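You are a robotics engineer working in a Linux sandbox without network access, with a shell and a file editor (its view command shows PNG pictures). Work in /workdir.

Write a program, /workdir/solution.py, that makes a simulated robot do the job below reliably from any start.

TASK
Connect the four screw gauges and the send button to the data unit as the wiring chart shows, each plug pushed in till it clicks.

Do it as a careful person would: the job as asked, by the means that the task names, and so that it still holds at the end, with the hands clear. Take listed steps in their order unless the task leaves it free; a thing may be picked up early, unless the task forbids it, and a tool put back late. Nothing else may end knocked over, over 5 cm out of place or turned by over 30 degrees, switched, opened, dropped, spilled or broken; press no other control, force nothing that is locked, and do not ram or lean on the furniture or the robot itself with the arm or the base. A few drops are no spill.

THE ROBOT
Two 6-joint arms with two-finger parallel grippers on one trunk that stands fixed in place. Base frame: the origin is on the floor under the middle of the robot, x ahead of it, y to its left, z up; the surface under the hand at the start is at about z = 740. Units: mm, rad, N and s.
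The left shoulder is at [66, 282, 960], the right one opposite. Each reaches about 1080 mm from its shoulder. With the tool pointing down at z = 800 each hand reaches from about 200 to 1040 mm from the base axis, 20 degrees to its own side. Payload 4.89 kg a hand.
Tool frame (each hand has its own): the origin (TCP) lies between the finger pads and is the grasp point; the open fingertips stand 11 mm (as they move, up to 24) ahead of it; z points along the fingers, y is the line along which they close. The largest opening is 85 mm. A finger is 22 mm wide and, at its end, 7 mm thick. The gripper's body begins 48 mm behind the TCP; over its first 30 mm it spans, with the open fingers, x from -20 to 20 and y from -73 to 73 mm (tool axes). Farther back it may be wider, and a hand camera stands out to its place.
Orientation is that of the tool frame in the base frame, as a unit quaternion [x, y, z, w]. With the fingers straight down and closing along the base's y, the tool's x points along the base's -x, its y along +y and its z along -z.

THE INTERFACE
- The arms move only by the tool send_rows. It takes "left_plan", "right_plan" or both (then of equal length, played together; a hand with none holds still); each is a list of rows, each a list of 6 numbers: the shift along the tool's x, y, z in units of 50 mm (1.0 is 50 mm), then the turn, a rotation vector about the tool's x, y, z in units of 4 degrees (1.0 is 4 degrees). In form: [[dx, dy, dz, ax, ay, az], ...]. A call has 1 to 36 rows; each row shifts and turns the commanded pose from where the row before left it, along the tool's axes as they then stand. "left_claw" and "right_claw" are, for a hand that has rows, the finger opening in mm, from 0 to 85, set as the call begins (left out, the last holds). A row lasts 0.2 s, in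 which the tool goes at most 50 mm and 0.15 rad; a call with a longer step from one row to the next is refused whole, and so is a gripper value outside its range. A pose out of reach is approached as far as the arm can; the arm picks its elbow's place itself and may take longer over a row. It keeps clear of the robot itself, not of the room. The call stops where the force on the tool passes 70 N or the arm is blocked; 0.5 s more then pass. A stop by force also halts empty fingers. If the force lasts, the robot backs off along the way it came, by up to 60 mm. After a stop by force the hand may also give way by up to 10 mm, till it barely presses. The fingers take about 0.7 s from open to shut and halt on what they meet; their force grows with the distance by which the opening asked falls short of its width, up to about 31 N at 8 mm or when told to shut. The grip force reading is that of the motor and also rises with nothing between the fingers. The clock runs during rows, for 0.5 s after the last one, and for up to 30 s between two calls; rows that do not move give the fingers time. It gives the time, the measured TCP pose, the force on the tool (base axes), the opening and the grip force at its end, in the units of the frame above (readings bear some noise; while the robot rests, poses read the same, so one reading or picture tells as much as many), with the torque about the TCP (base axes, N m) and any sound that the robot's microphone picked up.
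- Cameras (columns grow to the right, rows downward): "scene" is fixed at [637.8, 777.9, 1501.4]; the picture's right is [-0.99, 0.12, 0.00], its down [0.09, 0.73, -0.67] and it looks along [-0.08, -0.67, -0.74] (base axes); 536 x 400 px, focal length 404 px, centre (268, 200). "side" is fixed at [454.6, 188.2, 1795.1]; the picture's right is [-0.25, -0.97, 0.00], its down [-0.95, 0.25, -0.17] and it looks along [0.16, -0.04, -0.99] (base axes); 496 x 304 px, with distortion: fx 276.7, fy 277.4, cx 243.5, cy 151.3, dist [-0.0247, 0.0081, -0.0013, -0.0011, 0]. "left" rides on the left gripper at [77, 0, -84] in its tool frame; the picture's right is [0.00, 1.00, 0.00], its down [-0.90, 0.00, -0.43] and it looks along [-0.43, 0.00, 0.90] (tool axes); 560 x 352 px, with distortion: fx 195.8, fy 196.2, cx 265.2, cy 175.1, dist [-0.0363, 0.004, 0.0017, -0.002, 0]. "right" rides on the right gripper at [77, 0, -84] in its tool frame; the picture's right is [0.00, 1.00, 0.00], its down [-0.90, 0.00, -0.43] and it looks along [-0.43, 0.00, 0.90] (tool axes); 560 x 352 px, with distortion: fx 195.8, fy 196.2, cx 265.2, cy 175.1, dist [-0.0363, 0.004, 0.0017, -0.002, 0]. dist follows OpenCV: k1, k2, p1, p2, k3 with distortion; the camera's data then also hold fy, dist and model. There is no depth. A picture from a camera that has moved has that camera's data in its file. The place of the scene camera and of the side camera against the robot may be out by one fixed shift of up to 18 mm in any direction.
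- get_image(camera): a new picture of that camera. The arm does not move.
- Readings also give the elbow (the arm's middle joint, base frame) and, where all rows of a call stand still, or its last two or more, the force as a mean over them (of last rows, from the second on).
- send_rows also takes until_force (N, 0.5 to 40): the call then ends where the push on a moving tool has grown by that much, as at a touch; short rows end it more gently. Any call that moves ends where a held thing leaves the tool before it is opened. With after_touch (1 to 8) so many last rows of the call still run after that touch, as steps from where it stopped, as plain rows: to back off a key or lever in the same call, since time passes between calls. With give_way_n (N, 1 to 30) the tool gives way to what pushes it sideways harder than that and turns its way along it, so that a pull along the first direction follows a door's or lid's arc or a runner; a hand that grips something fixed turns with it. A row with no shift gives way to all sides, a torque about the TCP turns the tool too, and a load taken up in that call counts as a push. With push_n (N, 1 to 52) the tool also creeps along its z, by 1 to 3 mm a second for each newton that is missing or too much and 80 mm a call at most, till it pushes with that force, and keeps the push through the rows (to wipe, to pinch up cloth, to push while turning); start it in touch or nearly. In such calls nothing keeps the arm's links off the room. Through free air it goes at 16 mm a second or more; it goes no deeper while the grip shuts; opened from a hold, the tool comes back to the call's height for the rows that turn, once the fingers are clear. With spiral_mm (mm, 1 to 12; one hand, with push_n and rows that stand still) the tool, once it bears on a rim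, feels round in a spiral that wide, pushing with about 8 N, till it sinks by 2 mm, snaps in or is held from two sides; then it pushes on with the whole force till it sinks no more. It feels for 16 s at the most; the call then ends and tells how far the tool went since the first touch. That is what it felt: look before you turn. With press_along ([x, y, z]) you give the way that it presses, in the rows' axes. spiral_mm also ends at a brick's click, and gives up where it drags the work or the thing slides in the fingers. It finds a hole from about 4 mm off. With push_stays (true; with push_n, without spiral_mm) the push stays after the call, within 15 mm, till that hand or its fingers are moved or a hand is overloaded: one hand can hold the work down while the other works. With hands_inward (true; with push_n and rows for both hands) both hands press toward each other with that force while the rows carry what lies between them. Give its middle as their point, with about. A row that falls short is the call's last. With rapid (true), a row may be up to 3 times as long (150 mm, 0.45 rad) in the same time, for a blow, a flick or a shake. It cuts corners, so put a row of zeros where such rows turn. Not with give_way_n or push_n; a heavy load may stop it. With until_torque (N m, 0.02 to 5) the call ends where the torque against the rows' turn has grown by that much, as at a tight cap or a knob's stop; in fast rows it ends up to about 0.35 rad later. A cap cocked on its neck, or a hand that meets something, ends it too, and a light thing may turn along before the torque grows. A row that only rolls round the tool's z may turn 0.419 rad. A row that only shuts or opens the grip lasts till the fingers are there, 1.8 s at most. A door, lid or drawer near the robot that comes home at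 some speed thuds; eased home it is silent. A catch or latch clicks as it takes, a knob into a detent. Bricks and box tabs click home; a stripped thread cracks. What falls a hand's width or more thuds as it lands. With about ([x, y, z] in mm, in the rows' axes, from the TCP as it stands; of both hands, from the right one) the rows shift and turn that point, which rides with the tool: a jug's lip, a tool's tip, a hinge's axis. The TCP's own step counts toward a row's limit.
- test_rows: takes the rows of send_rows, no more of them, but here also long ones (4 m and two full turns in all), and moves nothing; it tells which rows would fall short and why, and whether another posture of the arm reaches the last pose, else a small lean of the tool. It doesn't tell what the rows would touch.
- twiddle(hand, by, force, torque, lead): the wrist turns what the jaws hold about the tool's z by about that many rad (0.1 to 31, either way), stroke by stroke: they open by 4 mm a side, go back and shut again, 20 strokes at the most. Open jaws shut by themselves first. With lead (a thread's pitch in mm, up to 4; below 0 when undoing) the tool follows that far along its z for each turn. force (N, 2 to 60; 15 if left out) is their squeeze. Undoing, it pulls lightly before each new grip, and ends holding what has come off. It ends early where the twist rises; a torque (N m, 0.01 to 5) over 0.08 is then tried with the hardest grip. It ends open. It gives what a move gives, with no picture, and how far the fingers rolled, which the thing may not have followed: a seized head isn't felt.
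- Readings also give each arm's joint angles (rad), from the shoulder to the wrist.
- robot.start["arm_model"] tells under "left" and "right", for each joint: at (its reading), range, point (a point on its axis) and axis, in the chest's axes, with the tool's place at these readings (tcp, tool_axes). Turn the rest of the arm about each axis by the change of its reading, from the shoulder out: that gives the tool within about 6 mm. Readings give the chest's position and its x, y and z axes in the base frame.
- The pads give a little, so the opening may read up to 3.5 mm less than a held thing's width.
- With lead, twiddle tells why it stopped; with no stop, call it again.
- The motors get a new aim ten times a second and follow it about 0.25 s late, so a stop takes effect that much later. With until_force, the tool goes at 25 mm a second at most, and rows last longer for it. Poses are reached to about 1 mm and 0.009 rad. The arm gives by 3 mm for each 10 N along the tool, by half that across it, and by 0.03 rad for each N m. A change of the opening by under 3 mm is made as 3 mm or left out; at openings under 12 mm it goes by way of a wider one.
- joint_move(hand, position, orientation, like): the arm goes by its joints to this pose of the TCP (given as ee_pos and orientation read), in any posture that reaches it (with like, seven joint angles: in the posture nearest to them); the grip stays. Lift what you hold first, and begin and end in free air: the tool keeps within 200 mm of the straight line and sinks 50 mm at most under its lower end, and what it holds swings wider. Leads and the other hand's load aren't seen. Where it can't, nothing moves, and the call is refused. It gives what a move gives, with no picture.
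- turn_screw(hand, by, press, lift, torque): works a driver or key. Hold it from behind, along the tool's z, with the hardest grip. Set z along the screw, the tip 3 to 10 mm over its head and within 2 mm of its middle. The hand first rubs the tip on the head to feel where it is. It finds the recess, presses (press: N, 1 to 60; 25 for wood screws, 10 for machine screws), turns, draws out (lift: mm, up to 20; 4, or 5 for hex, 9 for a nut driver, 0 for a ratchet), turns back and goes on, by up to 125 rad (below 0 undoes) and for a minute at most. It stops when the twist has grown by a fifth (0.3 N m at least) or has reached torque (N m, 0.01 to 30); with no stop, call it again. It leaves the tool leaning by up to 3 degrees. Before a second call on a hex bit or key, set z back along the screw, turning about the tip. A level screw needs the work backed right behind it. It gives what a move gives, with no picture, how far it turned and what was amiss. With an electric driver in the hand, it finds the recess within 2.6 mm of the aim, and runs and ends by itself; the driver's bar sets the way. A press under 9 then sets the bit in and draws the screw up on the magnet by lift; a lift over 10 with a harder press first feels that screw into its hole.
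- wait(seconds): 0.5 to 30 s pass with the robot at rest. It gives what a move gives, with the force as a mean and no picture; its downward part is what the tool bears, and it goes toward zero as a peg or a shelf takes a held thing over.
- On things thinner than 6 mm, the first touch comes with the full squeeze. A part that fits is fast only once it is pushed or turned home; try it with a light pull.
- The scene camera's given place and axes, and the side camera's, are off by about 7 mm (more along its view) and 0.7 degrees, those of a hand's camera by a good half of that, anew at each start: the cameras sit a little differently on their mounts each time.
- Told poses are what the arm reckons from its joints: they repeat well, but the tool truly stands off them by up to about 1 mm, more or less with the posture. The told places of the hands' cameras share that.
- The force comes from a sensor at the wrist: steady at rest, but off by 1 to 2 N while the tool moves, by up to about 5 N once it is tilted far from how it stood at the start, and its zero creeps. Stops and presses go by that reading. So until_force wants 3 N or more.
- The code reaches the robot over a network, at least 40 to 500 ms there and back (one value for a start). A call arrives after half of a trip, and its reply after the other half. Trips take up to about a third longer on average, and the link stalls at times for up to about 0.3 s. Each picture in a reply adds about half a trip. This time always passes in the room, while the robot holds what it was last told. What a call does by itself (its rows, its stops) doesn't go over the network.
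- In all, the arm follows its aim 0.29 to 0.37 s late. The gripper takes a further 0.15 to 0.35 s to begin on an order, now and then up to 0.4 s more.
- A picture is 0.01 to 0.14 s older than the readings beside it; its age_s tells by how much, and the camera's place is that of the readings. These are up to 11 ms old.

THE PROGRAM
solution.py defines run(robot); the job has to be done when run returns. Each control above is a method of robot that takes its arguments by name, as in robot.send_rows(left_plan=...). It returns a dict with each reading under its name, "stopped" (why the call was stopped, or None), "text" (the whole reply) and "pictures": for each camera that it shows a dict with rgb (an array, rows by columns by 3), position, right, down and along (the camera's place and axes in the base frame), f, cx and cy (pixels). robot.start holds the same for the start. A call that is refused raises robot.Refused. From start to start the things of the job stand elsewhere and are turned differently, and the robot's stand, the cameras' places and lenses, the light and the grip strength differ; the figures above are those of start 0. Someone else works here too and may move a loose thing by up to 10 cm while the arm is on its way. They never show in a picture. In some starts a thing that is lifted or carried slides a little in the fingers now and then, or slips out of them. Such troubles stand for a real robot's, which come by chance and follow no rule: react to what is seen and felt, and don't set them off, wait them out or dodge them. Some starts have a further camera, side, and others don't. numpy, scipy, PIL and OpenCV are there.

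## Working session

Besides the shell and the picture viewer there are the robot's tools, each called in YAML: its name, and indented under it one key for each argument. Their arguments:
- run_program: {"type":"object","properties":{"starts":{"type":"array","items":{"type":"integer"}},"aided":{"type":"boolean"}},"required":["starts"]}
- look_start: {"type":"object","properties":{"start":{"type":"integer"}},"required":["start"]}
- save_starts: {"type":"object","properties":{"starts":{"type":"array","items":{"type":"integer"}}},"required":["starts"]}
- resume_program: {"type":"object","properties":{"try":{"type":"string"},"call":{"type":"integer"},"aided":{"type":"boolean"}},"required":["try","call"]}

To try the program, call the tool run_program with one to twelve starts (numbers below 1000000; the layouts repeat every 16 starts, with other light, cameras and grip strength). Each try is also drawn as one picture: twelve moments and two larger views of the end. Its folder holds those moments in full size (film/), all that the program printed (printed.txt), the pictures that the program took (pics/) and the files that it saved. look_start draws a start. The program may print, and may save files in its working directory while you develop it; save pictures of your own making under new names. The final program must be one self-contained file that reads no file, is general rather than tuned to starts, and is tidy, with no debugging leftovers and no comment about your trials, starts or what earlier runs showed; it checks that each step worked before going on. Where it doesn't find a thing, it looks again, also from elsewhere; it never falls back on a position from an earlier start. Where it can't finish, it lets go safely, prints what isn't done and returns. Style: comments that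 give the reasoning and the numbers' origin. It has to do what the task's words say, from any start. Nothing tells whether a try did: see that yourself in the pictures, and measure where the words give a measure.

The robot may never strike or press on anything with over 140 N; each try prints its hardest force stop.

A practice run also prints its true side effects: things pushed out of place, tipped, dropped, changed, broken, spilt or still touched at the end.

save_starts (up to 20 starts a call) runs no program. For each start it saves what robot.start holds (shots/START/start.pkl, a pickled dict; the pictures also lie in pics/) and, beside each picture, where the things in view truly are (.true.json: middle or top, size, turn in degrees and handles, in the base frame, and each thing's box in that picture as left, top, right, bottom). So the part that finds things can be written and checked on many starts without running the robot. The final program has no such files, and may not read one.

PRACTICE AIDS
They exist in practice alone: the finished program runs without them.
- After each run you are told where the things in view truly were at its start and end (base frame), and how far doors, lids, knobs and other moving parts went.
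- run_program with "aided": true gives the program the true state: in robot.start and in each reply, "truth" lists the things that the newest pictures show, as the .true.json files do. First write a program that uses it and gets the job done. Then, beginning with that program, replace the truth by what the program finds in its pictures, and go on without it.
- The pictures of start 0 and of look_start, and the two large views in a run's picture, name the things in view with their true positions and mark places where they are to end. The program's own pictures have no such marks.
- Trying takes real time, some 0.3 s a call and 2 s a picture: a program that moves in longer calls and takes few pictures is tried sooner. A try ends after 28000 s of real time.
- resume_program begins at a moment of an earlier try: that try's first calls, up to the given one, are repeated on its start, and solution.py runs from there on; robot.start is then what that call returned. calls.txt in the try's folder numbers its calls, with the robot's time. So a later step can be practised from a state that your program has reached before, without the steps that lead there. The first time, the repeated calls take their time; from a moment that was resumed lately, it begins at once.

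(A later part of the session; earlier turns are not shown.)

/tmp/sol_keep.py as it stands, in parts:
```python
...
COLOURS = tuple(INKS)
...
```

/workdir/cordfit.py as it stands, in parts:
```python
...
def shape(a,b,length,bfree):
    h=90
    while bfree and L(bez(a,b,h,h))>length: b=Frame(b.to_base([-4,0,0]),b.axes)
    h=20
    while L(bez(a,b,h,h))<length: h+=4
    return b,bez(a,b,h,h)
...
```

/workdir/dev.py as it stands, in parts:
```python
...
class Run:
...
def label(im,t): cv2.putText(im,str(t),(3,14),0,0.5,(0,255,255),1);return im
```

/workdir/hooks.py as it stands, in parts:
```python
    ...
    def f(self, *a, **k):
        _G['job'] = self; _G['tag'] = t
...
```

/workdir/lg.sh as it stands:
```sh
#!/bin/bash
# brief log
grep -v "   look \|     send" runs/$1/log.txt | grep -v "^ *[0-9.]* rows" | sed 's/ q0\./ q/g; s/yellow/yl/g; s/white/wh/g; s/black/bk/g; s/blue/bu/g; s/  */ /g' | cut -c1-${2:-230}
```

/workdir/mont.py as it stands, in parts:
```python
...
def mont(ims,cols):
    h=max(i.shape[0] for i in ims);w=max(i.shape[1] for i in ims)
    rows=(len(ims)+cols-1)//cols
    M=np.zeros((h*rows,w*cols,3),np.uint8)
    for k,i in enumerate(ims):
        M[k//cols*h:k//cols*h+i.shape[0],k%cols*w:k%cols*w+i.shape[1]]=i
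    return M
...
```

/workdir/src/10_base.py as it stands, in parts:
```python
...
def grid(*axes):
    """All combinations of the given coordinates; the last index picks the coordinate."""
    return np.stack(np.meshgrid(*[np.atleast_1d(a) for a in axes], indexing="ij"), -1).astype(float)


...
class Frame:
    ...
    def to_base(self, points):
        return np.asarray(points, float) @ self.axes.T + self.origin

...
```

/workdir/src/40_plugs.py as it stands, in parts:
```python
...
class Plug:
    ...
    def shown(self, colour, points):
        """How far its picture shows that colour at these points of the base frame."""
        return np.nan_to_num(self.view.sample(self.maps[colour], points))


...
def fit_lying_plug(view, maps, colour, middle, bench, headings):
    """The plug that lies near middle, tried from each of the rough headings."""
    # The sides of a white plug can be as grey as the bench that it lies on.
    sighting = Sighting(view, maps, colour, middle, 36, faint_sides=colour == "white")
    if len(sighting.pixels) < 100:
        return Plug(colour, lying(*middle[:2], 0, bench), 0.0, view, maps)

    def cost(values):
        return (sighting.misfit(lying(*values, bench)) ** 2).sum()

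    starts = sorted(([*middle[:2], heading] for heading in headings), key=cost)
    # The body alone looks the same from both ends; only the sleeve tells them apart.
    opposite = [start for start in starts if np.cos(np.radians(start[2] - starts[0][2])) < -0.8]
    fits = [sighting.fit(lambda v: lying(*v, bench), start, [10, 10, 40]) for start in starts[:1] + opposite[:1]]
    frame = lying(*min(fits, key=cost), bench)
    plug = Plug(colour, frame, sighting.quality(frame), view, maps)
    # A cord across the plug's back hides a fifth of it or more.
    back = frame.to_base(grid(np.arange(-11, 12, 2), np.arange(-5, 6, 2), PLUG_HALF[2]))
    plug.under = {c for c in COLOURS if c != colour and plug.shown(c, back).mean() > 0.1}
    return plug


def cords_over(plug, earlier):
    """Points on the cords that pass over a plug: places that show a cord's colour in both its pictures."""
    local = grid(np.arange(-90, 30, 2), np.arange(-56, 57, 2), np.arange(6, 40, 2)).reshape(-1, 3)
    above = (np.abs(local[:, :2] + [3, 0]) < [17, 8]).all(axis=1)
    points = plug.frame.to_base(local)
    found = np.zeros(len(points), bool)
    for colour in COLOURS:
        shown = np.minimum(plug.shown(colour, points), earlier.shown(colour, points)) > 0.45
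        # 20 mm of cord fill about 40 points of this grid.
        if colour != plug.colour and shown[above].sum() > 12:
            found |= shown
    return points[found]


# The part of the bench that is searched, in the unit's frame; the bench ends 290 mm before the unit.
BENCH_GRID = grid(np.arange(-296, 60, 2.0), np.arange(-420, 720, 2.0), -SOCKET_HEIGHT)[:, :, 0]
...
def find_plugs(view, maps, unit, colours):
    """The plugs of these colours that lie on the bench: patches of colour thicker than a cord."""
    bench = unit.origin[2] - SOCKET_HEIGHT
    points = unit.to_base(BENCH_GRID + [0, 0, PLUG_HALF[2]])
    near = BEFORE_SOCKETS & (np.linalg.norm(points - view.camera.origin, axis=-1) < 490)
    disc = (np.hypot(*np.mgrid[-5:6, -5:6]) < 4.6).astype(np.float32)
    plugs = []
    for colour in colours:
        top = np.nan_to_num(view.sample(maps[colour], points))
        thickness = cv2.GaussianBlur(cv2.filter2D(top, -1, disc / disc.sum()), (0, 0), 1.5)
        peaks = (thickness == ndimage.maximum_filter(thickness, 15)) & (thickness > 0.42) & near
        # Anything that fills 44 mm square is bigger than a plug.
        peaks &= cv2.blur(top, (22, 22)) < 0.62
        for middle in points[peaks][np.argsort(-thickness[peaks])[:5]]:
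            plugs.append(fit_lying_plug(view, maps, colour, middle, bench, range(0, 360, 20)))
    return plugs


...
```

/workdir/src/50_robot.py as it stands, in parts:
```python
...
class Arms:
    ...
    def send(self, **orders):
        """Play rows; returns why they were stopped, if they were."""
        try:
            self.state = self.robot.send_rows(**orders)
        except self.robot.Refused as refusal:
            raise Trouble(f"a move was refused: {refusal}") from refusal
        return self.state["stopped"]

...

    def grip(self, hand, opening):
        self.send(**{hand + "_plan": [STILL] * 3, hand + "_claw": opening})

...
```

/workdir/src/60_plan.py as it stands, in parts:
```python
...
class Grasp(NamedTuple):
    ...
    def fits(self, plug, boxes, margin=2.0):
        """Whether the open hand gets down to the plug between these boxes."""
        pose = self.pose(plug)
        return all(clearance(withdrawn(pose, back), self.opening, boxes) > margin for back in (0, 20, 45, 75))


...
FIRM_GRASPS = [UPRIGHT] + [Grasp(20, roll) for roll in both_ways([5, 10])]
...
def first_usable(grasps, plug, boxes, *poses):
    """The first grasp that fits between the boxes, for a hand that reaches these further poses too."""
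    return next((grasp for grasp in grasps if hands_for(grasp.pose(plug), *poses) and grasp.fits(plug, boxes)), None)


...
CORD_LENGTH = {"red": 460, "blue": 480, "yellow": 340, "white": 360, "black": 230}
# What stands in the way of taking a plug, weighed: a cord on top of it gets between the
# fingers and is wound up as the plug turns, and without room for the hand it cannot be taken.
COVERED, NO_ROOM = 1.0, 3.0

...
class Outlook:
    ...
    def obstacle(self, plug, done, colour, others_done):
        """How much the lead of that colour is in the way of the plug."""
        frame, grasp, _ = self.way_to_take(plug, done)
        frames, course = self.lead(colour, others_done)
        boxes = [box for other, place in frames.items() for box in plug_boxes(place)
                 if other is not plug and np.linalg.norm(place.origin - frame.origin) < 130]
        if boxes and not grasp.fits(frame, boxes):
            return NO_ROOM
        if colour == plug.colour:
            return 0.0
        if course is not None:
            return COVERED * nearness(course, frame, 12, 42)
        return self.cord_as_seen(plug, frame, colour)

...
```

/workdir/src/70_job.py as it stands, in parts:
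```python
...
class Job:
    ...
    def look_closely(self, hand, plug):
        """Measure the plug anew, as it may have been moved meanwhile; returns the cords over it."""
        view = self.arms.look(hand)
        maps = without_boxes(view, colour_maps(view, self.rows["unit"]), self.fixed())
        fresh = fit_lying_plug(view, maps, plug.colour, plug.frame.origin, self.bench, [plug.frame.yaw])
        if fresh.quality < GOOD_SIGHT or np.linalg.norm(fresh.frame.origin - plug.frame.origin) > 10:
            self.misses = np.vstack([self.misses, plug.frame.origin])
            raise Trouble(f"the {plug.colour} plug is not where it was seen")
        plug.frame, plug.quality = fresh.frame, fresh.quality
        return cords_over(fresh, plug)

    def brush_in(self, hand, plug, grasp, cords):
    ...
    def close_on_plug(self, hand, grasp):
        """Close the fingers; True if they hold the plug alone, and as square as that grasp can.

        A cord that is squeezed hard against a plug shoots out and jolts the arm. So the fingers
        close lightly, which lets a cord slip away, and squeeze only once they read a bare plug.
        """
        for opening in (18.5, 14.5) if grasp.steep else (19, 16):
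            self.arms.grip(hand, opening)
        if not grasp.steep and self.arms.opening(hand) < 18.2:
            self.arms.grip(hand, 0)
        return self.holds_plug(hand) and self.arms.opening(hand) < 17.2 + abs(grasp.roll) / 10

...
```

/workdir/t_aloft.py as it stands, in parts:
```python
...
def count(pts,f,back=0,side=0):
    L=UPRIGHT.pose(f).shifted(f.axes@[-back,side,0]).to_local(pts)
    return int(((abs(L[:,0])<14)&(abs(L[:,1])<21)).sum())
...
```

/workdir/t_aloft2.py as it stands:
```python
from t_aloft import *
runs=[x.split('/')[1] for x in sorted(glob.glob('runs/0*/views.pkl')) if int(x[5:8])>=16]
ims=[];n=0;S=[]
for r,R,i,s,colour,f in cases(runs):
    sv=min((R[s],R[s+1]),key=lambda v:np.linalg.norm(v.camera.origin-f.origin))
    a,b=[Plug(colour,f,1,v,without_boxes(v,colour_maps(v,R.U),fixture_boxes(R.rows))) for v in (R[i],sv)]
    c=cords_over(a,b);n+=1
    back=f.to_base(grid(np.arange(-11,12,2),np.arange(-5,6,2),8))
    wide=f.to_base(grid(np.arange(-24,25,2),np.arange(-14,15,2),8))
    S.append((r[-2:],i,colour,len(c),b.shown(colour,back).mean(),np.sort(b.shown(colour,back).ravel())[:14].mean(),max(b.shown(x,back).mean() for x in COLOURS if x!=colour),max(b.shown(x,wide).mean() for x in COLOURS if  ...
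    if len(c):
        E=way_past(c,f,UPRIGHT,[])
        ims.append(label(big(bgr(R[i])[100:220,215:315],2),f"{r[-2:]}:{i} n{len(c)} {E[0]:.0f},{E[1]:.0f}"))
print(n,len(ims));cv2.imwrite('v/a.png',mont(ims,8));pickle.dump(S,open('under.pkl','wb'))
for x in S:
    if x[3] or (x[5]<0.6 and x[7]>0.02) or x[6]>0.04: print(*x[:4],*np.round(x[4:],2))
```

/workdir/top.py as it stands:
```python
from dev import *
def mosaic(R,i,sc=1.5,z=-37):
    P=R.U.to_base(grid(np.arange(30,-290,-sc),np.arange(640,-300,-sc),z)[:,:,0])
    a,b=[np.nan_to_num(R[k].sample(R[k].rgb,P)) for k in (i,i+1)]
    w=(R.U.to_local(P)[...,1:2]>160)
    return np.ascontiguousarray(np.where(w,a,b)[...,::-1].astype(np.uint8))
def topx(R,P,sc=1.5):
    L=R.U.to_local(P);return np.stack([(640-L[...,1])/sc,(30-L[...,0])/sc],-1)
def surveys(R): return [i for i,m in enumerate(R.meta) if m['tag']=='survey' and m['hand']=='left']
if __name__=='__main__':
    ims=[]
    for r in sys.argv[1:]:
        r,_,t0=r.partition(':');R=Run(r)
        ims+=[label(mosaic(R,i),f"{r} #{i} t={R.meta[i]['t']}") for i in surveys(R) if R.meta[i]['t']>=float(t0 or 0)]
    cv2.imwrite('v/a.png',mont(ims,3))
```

View /workdir/v/a.png

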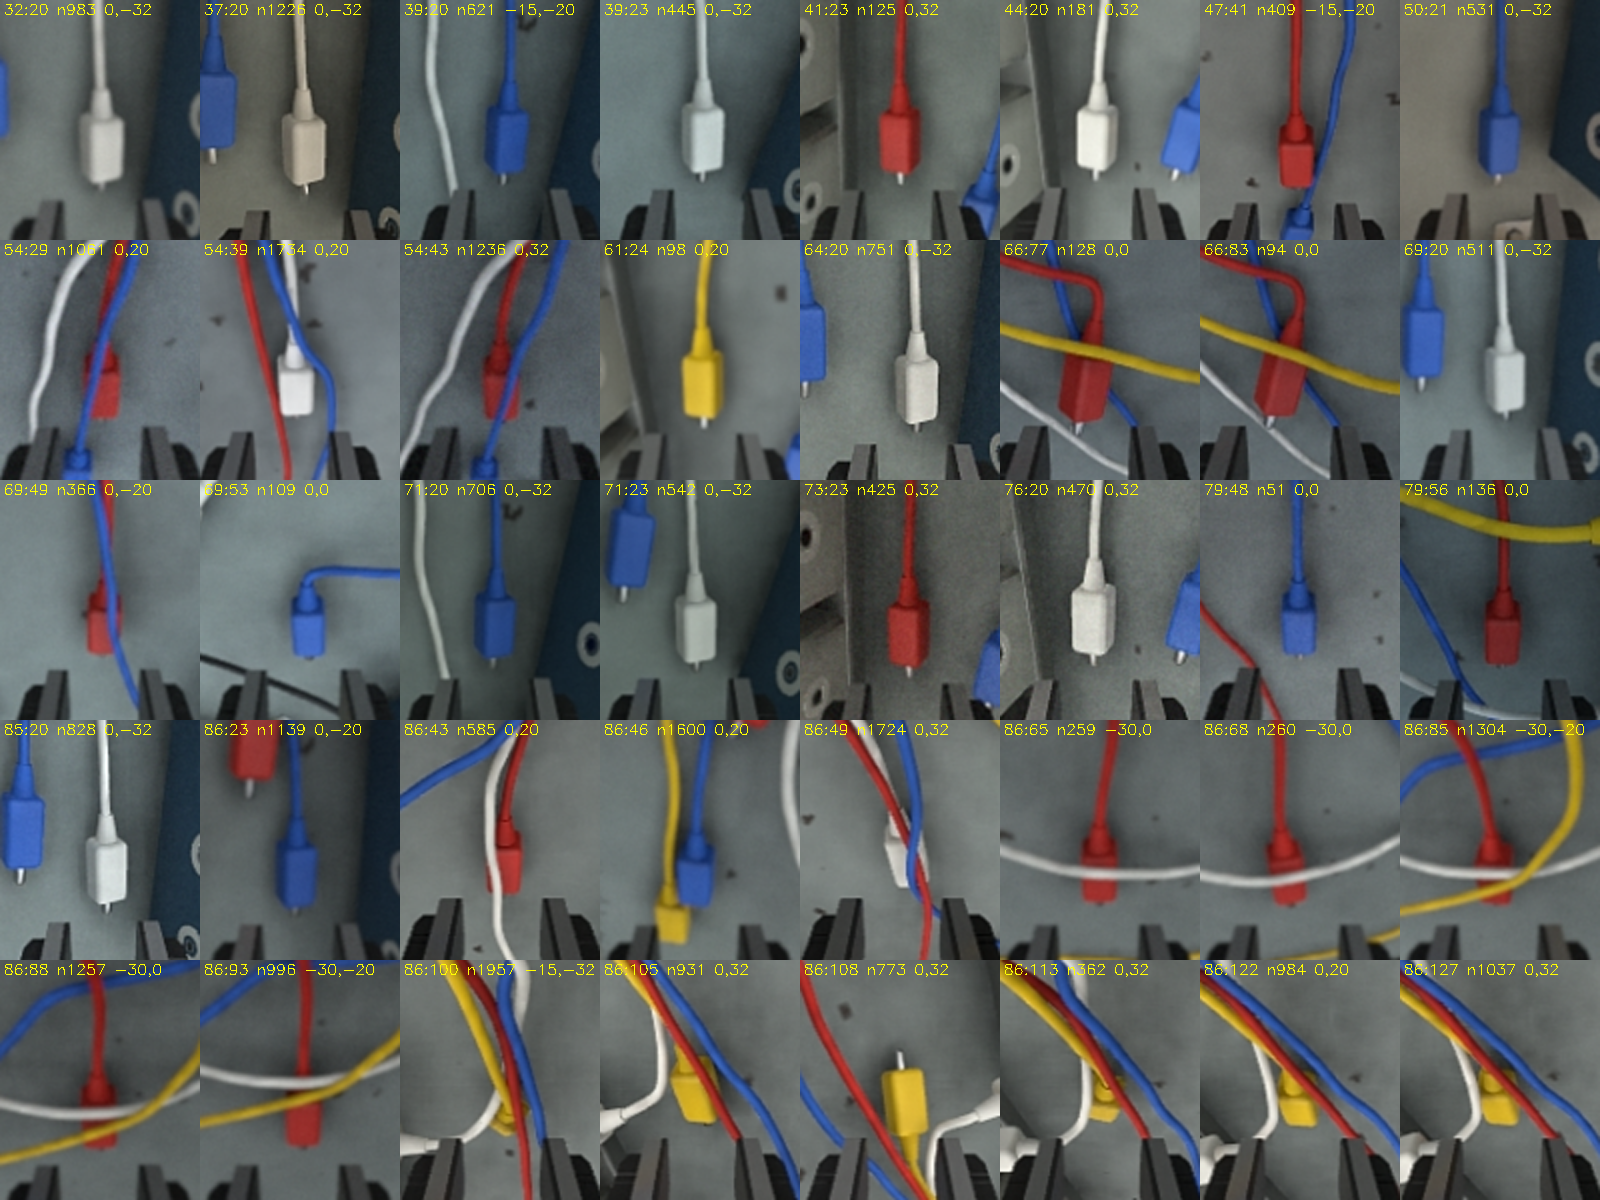

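```bash
cd /workdir && cat > ed.py <<'E'
def sub(f,a,b):
    s=open(f).read();assert s.count(a)==1,(f,a,s.count(a));open(f,'w').write(s.replace(a,b))
B='src/10_base.py';P='src/40_plugs.py';A='src/50_robot.py';M='src/55_room.py';L='src/60_plan.py';J='src/70_job.py'
E
python3 - <<'E'
from ed import *
s=open(P).read();a=s.index('def cords_over');b=s.index('# The part of the bench that is searched')
open(P,'w').write(s[:a]+'''def cords_over(plug, earlier):
    """Points on the cords that hide a plug in one of its two pictures: places where both show their colour."""
    points = plug.frame.to_base(grid(np.arange(-90, 30, 2), np.arange(-56, 57, 2), np.arange(6, 40, 2)))
    found = np.zeros(points.shape[:-1], bool)
    for colour in plug.under | earlier.under:
        found |= np.minimum(plug.shown(colour, points), earlier.shown(colour, points)) > 0.45
    return points[found]


'''+s[b:])
sub(P,'''    # A cord across the plug's back hides a fifth of it or more.
''','''    # A cord hides a fifth of the plug's back, but from afar most of that shows as a mixed colour.
''')
sub(P,'plug.shown(c, back).mean() > 0.1}','plug.shown(c, back).mean() > 0.04}')
sub('t_aloft2.py',"    c=cords_over(a,b);n+=1\n","""    back=f.to_base(grid(np.arange(-11,12,2),np.arange(-5,6,2),8))
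    for p in (a,b): p.under={c for c in COLOURS if c!=colour and p.shown(c,back).mean()>0.04}
    c=cords_over(a,b);n+=1
""")
E
python3 t_aloft2.py | tr '\n' ';'
```

```text
373 16;54 29 red 1061 0.71 0.0 0.07 0.13;54 43 red 1236 0.43 0.0 0.1 0.09;66 77 red 128 0.71 0.01 0.07 0.06;66 80 red 161 0.7 0.0 0.05 0.05;66 83 red 94 0.65 0.0 0.06 0.06;69 49 red 366 0.9 0.49 0.02 0.09;79 56 red 136 0.76 0.12 0.2 0.11;86 43 red 585 0.47 0.04 0.35 0.14;86 49 white 1724 0.33 0.0 0.21 0.08;86 65 red 259 0.86 0.29 0.1 0.11;86 68 red 260 0.78 0.14 0.16 0.1;86 85 red 1304 0.68 0.07 0.23 0.11;86 88 red 1257 0.71 0.09 0.22 0.11;86 100 yellow 1957 0.86 0.36 0.13 0.2;86 105 yellow 0 0.87 0.51 0.02 0.14;86 113 yellow 362 0.97 0.86 0.0 0.06;86 122 yellow 0 0.89 0.58 0.0 0.12;86 127 yellow 1037 0.73 0.21 0.07 0.14;
```

```bash
cd /workdir && python3 - <<'E'
from ed import *
sub(P,'''def cords_over(plug, earlier):
    """Points on the cords that hide a plug in one of its two pictures: places where both show their colour."""''','''def cords_round(plug, earlier, colours):
    """Points on the raised parts of these cords round a plug: places where both its pictures show their colour."""''')
sub(P,"    for colour in plug.under | earlier.under:\n","    for colour in colours:\n")
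sub(J,'''        return cords_over(fresh, plug)
''','''        # Once a grasp has failed, cords beside the plug count too; but shadows there would pass for black.
        beside = set(COLOURS) - {plug.colour, "black"} if plug.link.failed else set()
        return cords_round(fresh, plug, fresh.under | plug.under | beside)
''')
E
cat inject.py; cat mk.sh; grep -n "41[3-6]\.\|59[89]\.\|600\." runs/026_start86/calls.txt
```

```text
"""append to solution.py a prepare() that restores a run's calibration and the seated links at a time"""
from dev import *
R=Run(sys.argv[1]);t=float(sys.argv[2])
home=[m for m in R.meta if m['t']<=t+0.05][-1]['home']
open('solution.py','a').write(f'''
def _prep(self):
    self.rows={{n:Frame(*f) for n,f in { {n:(f.origin.tolist(),f.axes.tolist()) for n,f in R.rows.items()} }.items()}}
    self.arms.mount={{h:np.array(m) for h,m in { {h:m.tolist() for h,m in R.d['mount'].items()} }.items()}}
    self.links=[Link(c,n,i,Frame(self.rows[n].to_base(ROW_SOCKETS[n][i]),self.rows[n].axes)) for c,n,i in {[(c,n,int(i)) for c,n,i in R.d['links']]}]
    self.button=Box(Frame({R.d['button'].tolist()},self.rows['unit'].axes),[-38,-38,-25],[38,38,40])
    for l,h in zip(self.links,{[bool(h) for h in home]}):
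        if h: l.tries=1;l.pushed_home()
Job.prepare=_prep
''')
L=[l for l in open(f'runs/{sys.argv[1]}/calls.txt')]
print(*[l[:90] for l in L if f' {t:.1f}' in l or f'={t:.1f}' in l][:4],sep='\n')
#!/bin/bash
cd /workdir; cat src/*.py > solution.py; [ "$1" = final ] || cat hooks.py >> solution.py; python3 -m py_compile solution.py && wc -l solution.py
162:162 415.8 s send_rows
163:163 415.9 s get_image
164:164 416.2 s get_image
240:240 598.1 s send_rows
241:241 600.0 s send_rows
242:242 600.1 s get_image
243:243 600.4 s get_image
```

```bash
cd /workdir && ./mk.sh && python3 inject.py 026_start86 415.8
```

```text
1652 solution.py
162 415.8 s send_rows
```

resume_program:
  try: "026_start86"
  call: 162
  aided: true

```text
start 86: the program ran to its end; ended at 974 s after 215 calls; force stops 0; side effects: none; picture: runs/027_start86/film.png
truly, at the start (base frame, mm): red lead middle [752.0, 248.0, 743.0]; red plug middle [750.0, 501.0, 748.0], turned -96.0 degrees; red plug middle [760.0, -3.0, 748.0], turned -100.0 degrees; blue lead middle [733.0, 193.0, 744.0]; blue plug middle [709.0, 454.0, 748.0], turned -122.0 degrees; blue plug middle [777.0, -64.0, 748.0], turned -21.0 degrees; yellow lead middle [592.0, 160.0, 743.0]; yellow plug middle [598.0, 354.0, 748.0], turned -110.0 degrees; yellow plug middle [586.0, -34.0, 748.0], turned -39.0 degrees; white lead middle [744.0, 125.0, 744.0]; white plug middle [774.0, 322.0, 748.0], turned 8.0 degrees; white plug middle [707.0, -73.0, 748.0], turned -157.0 degrees; black lead middle [715.0, -260.0, 743.0]; black plug middle [720.0, -159.0, 748.0], turned 74.0 degrees
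truly, at the end (base frame, mm): red lead middle [712.0, 184.0, 765.0]; red plug middle [794.0, 380.0, 784.0], turned -90.0 degrees; red plug middle [794.0, -11.0, 785.0], turned -90.0 degrees; blue lead middle [712.0, 104.0, 763.0]; blue plug middle [794.0, 310.0, 785.0], turned -119.0 degrees; blue plug middle [794.0, -99.0, 785.0], turned -163.0 degrees; yellow lead middle [703.0, 133.0, 769.0]; yellow plug middle [794.0, 240.0, 785.0], turned 166.0 degrees; yellow plug middle [794.0, 33.0, 785.0], turned 118.0 degrees; white lead middle [709.0, 39.0, 761.0]; white plug middle [794.0, 170.0, 785.0], turned -88.0 degrees; white plug middle [794.0, -55.0, 785.0], turned 125.0 degrees; black lead middle [722.0, -206.0, 755.0]; black plug middle [796.0, -143.0, 785.0], turned 180.0 degrees; wiring chart middle [1106.0, -69.0, 908.0], turned -87.0 degrees
Trying again, as the cords over the white plug did not give way.
Trying again, as the fingers did not close on the red plug alone.
Trying again, as the fingers did not close on the red plug alone.
All plugs clicked and are seen to sit in their sockets.
t 973.8 pics 50 pushes 16 shifts 5 tries [1, 1, 1, 2, 1, 1, 2, 1, 1] cpu 123
```

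```bash
cd /workdir && cat > lb.sh <<'E'
#!/bin/bash
# very brief log
./lg.sh $1 400 | sed 's/ q[0-9]*//g; s/||.*//; s/, 0.0, -3.0, 0.0//; s/, -3.0, 0.0//' | grep -v "held err\|close .* over 0$" | cut -c1-${2:-170}
E
chmod +x lb.sh; ./lb.sh 027_start86; cat > top2.py <<'E'
from top import *
R=Run(sys.argv[1]);S=[i for i in surveys(R) if R.meta[i]['t']>=float(sys.argv[2] if len(sys.argv)>2 else 0)][:int(sys.argv[3]) if len(sys.argv)>3 else 15]
cv2.imwrite('v/a.png',mont([label(mosaic(R,i,1.6),f"#{i} t={R.meta[i]['t']}") for i in S],3))
E
python3 top2.py 027_start86
```

```text
 417.0 SURVEY yl(-231,18,-86) yl(-213,406,88) bu(-204,68,-76) bu(-103,555,80) red(-211,148,-102) red(-79,569,123) wh(-139,283,38) 
 417.0 order 4.8 whig:0.7 bluu:0.2 blug:0.0 redu:0.2 redg:3.0 yelu:0.0 yelg:0.1
 417.0 CONNECT wh(-139,283,38) gauges 3 (20)
 442.5 close wh(-141,286,49) err [1.1 1.8 0.4] tilt 90 over 571
 442.5 BRUSH [ 0. 32. 0.]
 454.7 PRINT Trying again, as the cords over the wh plug did not give way.
 457.1 SURVEY yl(-231,18,-86) yl(-213,406,88) bu(-212,52,-87) wh(-139,282,54) bu(-103,552,85) red(-79,569,125) red(-211,146,-110 under bu) 
 457.1 order 8.0 whig:0.5 bluu:3.3 blug:0.0 redu:0.2 redg:3.0 yelg:0.1 yelu:0.3
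 457.1 SHIFT bu(-212,52,-87) (20, -10) to [-211.7 77.1]
 488.4 SURVEY yl(-231,19,-86) yl(-213,406,88) bu(-216,65,-80) red(-208,147,-109) wh(-138,288,54) bu(-102,552,85) red(-79,569,125) 
 488.4 order 4.9 whig:0.6 yelu:0.0 bluu:0.3 blug:0.0 yelg:0.0 redu:0.3 redg:3.0
 488.4 SHIFT red(-79,569,125) (0, 27, 8, 0) to [-79.4 619.1]
 529.9 SURVEY yl(-231,18,-86) yl(-213,406,88) bu(-216,65,-80) red(-209,147,-109) wh(-138,288,54) bu(-103,552,86) red(-79,570,126) 
 529.9 order 5.1 whig:0.6 yelu:0.0 bluu:0.3 blug:0.0 yelg:0.1 redu:0.3 redg:3.0
 529.9 SHIFT red(-79,570,126) (0, 27, 0, 0) to [-79.1 620.2]
 561.4 PRINT Trying again, as the fingers did not close on the red plug alone.
 565.9 SURVEY yl(-231,18,-86) yl(-213,406,88) bu(-216,65,-80) red(-208,147,-109) bu(-103,552,86) wh(-138,288,54) red(-81,570,124) 
 565.9 order 5.1 whig:0.6 yelu:0.0 bluu:0.3 blug:0.0 yelg:0.1 redu:0.3 redg:3.0
 565.9 SHIFT red(-81,570,124) (0, -27, 0, 180) to [-80.8 620.3]
 583.4 close red(-82,569,126) err [0.4 0.7 0.4] tilt 90 over 827
 583.4 BRUSH [-15. -20. 0.]
 603.0 PRINT Trying again, as the fingers did not close on the red plug alone.
 605.6 SURVEY yl(-231,18,-86) yl(-213,406,88) bu(-216,64,-80) red(-209,147,-109) wh(-139,288,54) bu(-102,553,87) red(-81,571,125) 
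 605.6 order 5.0 whig:0.6 yelu:0.0 bluu:0.3 blug:0.0 yelg:0.0 redu:0.3 redg:3.0
 605.6 PUSH AGAIN wh plug into socket 3 from the left of the unit 2.0290965631306435
 629.8 SURVEY yl(-231,18,-86) yl(-213,406,88) bu(-216,64,-80) red(-208,148,-110) wh(-138,288,54) bu(-102,552,87) red(-81,570,125) 
 629.8 order 4.9 whig:0.6 yelu:0.0 bluu:0.3 blug:0.0 yelg:0.0 redu:0.3 redg:3.0
 629.8 CONNECT wh(-138,288,54) gauges 3 (20, 10)
 649.8 close wh(-138,288,53) err [-0.6 0.4 0.4] tilt 90 over 443
 649.8 BRUSH [0. 0. 0.]
 683.2 SURVEY yl(-232,18,-87) yl(-213,406,88) bu(-208,44,-125) red(-202,141,-108) bu(-103,554,89) red(-81,571,125) 
 683.2 order 4.7 bluu:0.5 blug:0.0 redu:0.3 redg:3.0 yelu:0.5 yelg:0.0
 683.2 CONNECT bu(-208,44,-125) unit 3 (20)
 736.8 SURVEY yl(-232,18,-87) yl(-213,406,88) bu(-117,412,81) red(-202,140,-113) red(-82,571,125) 
 736.8 order 4.1 blug:0.4 redg:3.0 redu:0.4 yelu:0.0 yelg:0.0
 736.8 SHIFT red(-82,571,125) (0, 0, 0, 0) to [-51.6 645.9]
 774.8 SURVEY yl(-232,18,-87) yl(-213,407,88) bu(-117,412,81) red(-175,183,-113) red(-50,651,113) 
 774.8 order 0.8 blug:0.3 redg:0.0 redu:0.3 yelu:0.0 yelg:0.0
 774.8 CONNECT bu(-117,412,81) gauges 1 (20)
 810.2 SURVEY yl(-232,18,-87) yl(-213,407,88) red(-170,183,-125) red(-49,651,110) 
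 810.2 order 0.5 redg:0.0 redu:0.3 yelu:0.0 yelg:0.0
 810.2 CONNECT red(-49,651,110) gauges 0 (20)
 851.4 SURVEY yl(-232,18,-87) yl(-213,406,88) red(-184,159,-169) 
 851.4 order 0.6 redu:0.4 yelg:0.1 yelu:0.0
 851.4 CONNECT red(-184,159,-169) unit 1 (20)
 895.1 SURVEY yl(-232,18,-87) yl(-213,407,88) 
 895.1 order 0.0 yelu:0.0 yelg:0.0
 895.1 CONNECT yl(-232,18,-87) unit 0 (20)
 935.6 SURVEY yl(-209,381,102) 
 935.6 order 0.2 yelg:0.2
 935.6 CONNECT yl(-209,381,102) gauges 2 (20)
 973.8 SURVEY 
 973.8 PRINT All plugs clicked and are seen to sit in their sockets.
```

View /workdir/v/a.png

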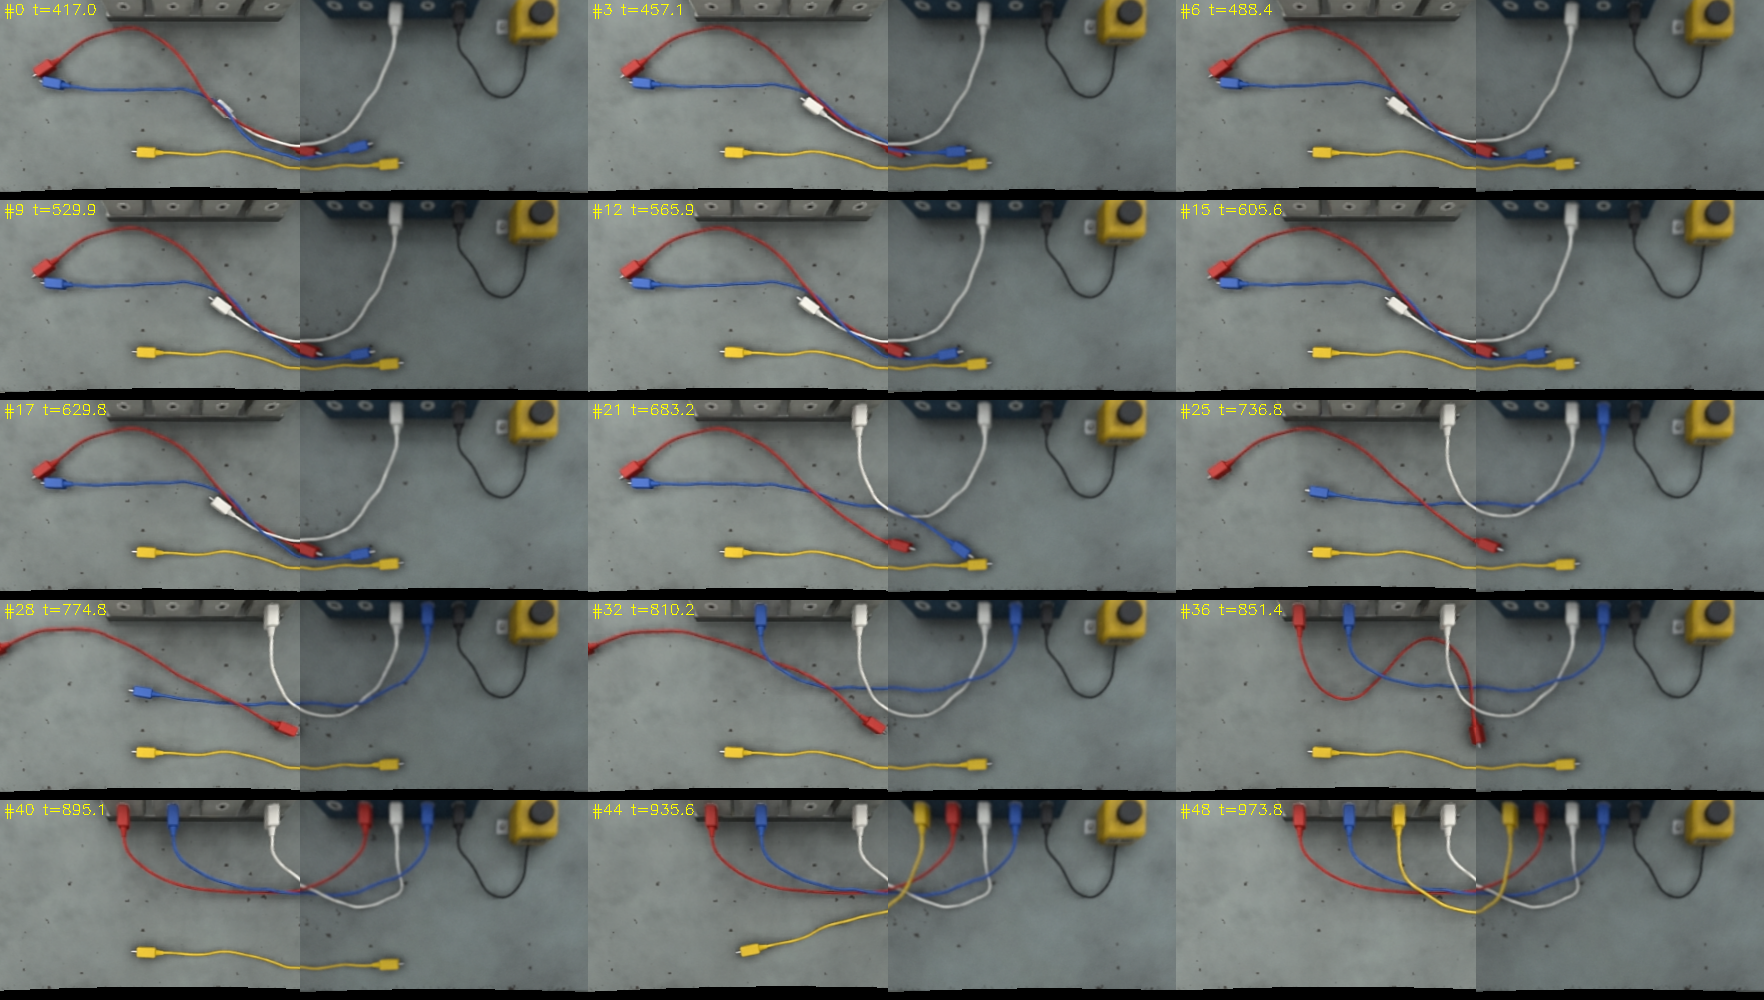

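```bash
cd /workdir && awk '$1>441 && $1<456' runs/027_start86/log.txt | cut -c1-200; awk '$1>500 && $1<528' runs/027_start86/log.txt | cut -c1-200;awk '$1>649 && $1<664' runs/027_start86/log.txt | cut -c1-200; grep rows runs/026_start86/log.txt | head -1 | cut -c1-200
```

```text
 442.5    look 2 left hover
 442.5    close white(-141,286,49 q0.69) err [1.1 1.8 0.4] tilt 90 over 571
 442.5    BRUSH [ 0. 32.  0.]
 444.5      send left 3 {} [628.1 233.9 826.3] F [-1.8 -2.7 -0.1] w 25.2 g 0.0   
 451.2      send left 32 {'until_force': 4} [663.2 224.5 781.9] F [-1.5 -1.8  1.4] w 25.2 g 0.0  stopped in row 30 (left hand): the force on the tool changed by as much as was asked; the commanded pos
 452.8      send left 3 {'left_claw': 31.2} [663.3 224.5 781.9] F [-1.5 -1.6  0.3] w 31.2 g 0.0   
 454.7      send left 5 {} [649.5 209.2 837.8] F [-1.5 -2.1 -0.2] w 31.2 g 0.1   
 454.7 PRINT Trying again, as the cords over the white plug did not give way.
 507.4    look 8 left hover
 507.4    close red(-81,568,126 q0.92) err [-0.2 -0.2  0.4] tilt 90 over 0
 509.1      send left 2 {} [743.3 534.3 792.6] F [ 1.7  1.2 -0.4] w 22.4 g 0.0   
 512.5      send left 13 {'until_force': 4} [734.9 528.3 771.1] F [1.3 1.7 0. ] w 22.4 g 0.0   
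 513.9      send left 3 {'left_claw': 18.5} [734.7 527.8 771.7] F [1.7 1.5 2. ] w 18.5 g 1.0   
 516.3      send left 3 {'left_claw': 14.5} [735.1 528.4 774.6] F [1.6 1.3 0.7] w 15.6 g 0.7  stopped in row 3 (left hand): the held thing left the tool; the commanded pose is now the measured one 
 520.0      send left 14 {'until_force': 6.0} [736.7 578.8 794.2] F [ 1.6  1.3 -0.6] w 15.6 g 0.1   
 522.2      send left 7 {'until_force': 4} [736.9 578.9 775.4] F [ 0.9  1.8 -1.2] w 15.6 g 0.1   
 524.0      send left 3 {'left_claw': 25.0} [736.9 578.9 775.3] F [ 0.9  1.5 -1.1] w 24.4 g 0.0   
 525.7      send left 4 {} [758.7 594.4 829.4] F [ 1.3  1.7 -1.1] w 24.4 g 0.1   
 649.8    look 19 left hover
 649.8    close white(-138,288,53 q0.89) err [-0.6  0.4  0.4] tilt 90 over 443
 649.8    BRUSH [0. 0. 0.]
 651.5      send left 2 {} [665.3 205.4 828.2] F [-1.5 -0.9  0.4] w 25.2 g 0.1   
 656.8      send left 22 {'until_force': 4} [668.8 220.7 775.4] F [-1.7 -0.5  0.6] w 25.2 g 0.1   
 658.2      send left 3 {'until_force': 4} [669.2 222.1 772.3] F [-1.  -2.   3.5] w 25.2 g 0.7   
 660.0      send left 3 {'left_claw': 19} [669.3 221.9 772.1] F [-0.4 -1.2  3. ] w 19.2 g 0.1   
 661.5      send left 3 {'left_claw': 16} [669.1 222.  772. ] F [-0.1 -2.   3.3] w 17.2 g 2.3   
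 663.3      send left 3 {'left_claw': 0} [669.1 221.9 772. ] F [-0.6 -1.4  3.7] w 16.9 g 33.1   
  38.4 rows [('unit', array([810.3, -54.1, 785.1]), np.float64(-0.09)), ('gauges', array([809.3, 275.9, 785.8]), np.float64(-0.08))] mount [array([-0.4,  5.3,  1.5]), array([-0. , -1.9,  4.2])] button
```

```bash
cd /workdir && python3 - <<'E'
from ed import *
sub(A,'''    def grip(self, hand, opening):
        self.send(''','''    def grip(self, hand, opening):
        return self.send(''')
sub(J,'''        for opening in (18.5, 14.5) if grasp.steep else (19, 16):
            self.arms.grip(hand, opening)
''','''        for opening in (18.5, 14.5) if grasp.steep else (19, 16):
            if self.arms.grip(hand, opening):
                return False
''')
sub(L,'''        if boxes and not grasp.fits(frame, boxes):
            return NO_ROOM
''','''        if boxes and not grasp.fits(frame, boxes):
            return TIGHT if first_usable(FIRM_GRASPS, frame, self.fixed + boxes) else NO_ROOM
''')
sub(L,'''# What stands in the way of taking a plug, weighed: a cord on top of it gets between the
# fingers and is wound up as the plug turns, and without room for the hand it cannot be taken.
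COVERED, NO_ROOM = 1.0, 3.0''','''# What stands in the way of taking a plug, weighed: a neighbour that the hand has to lean away
# from, a cord that has to be pushed off first, and no room for the hand at all.
TIGHT, COVERED, NO_ROOM = 0.6, 1.0, 3.0''')
E
./mk.sh
```

```text
1653 solution.py
```

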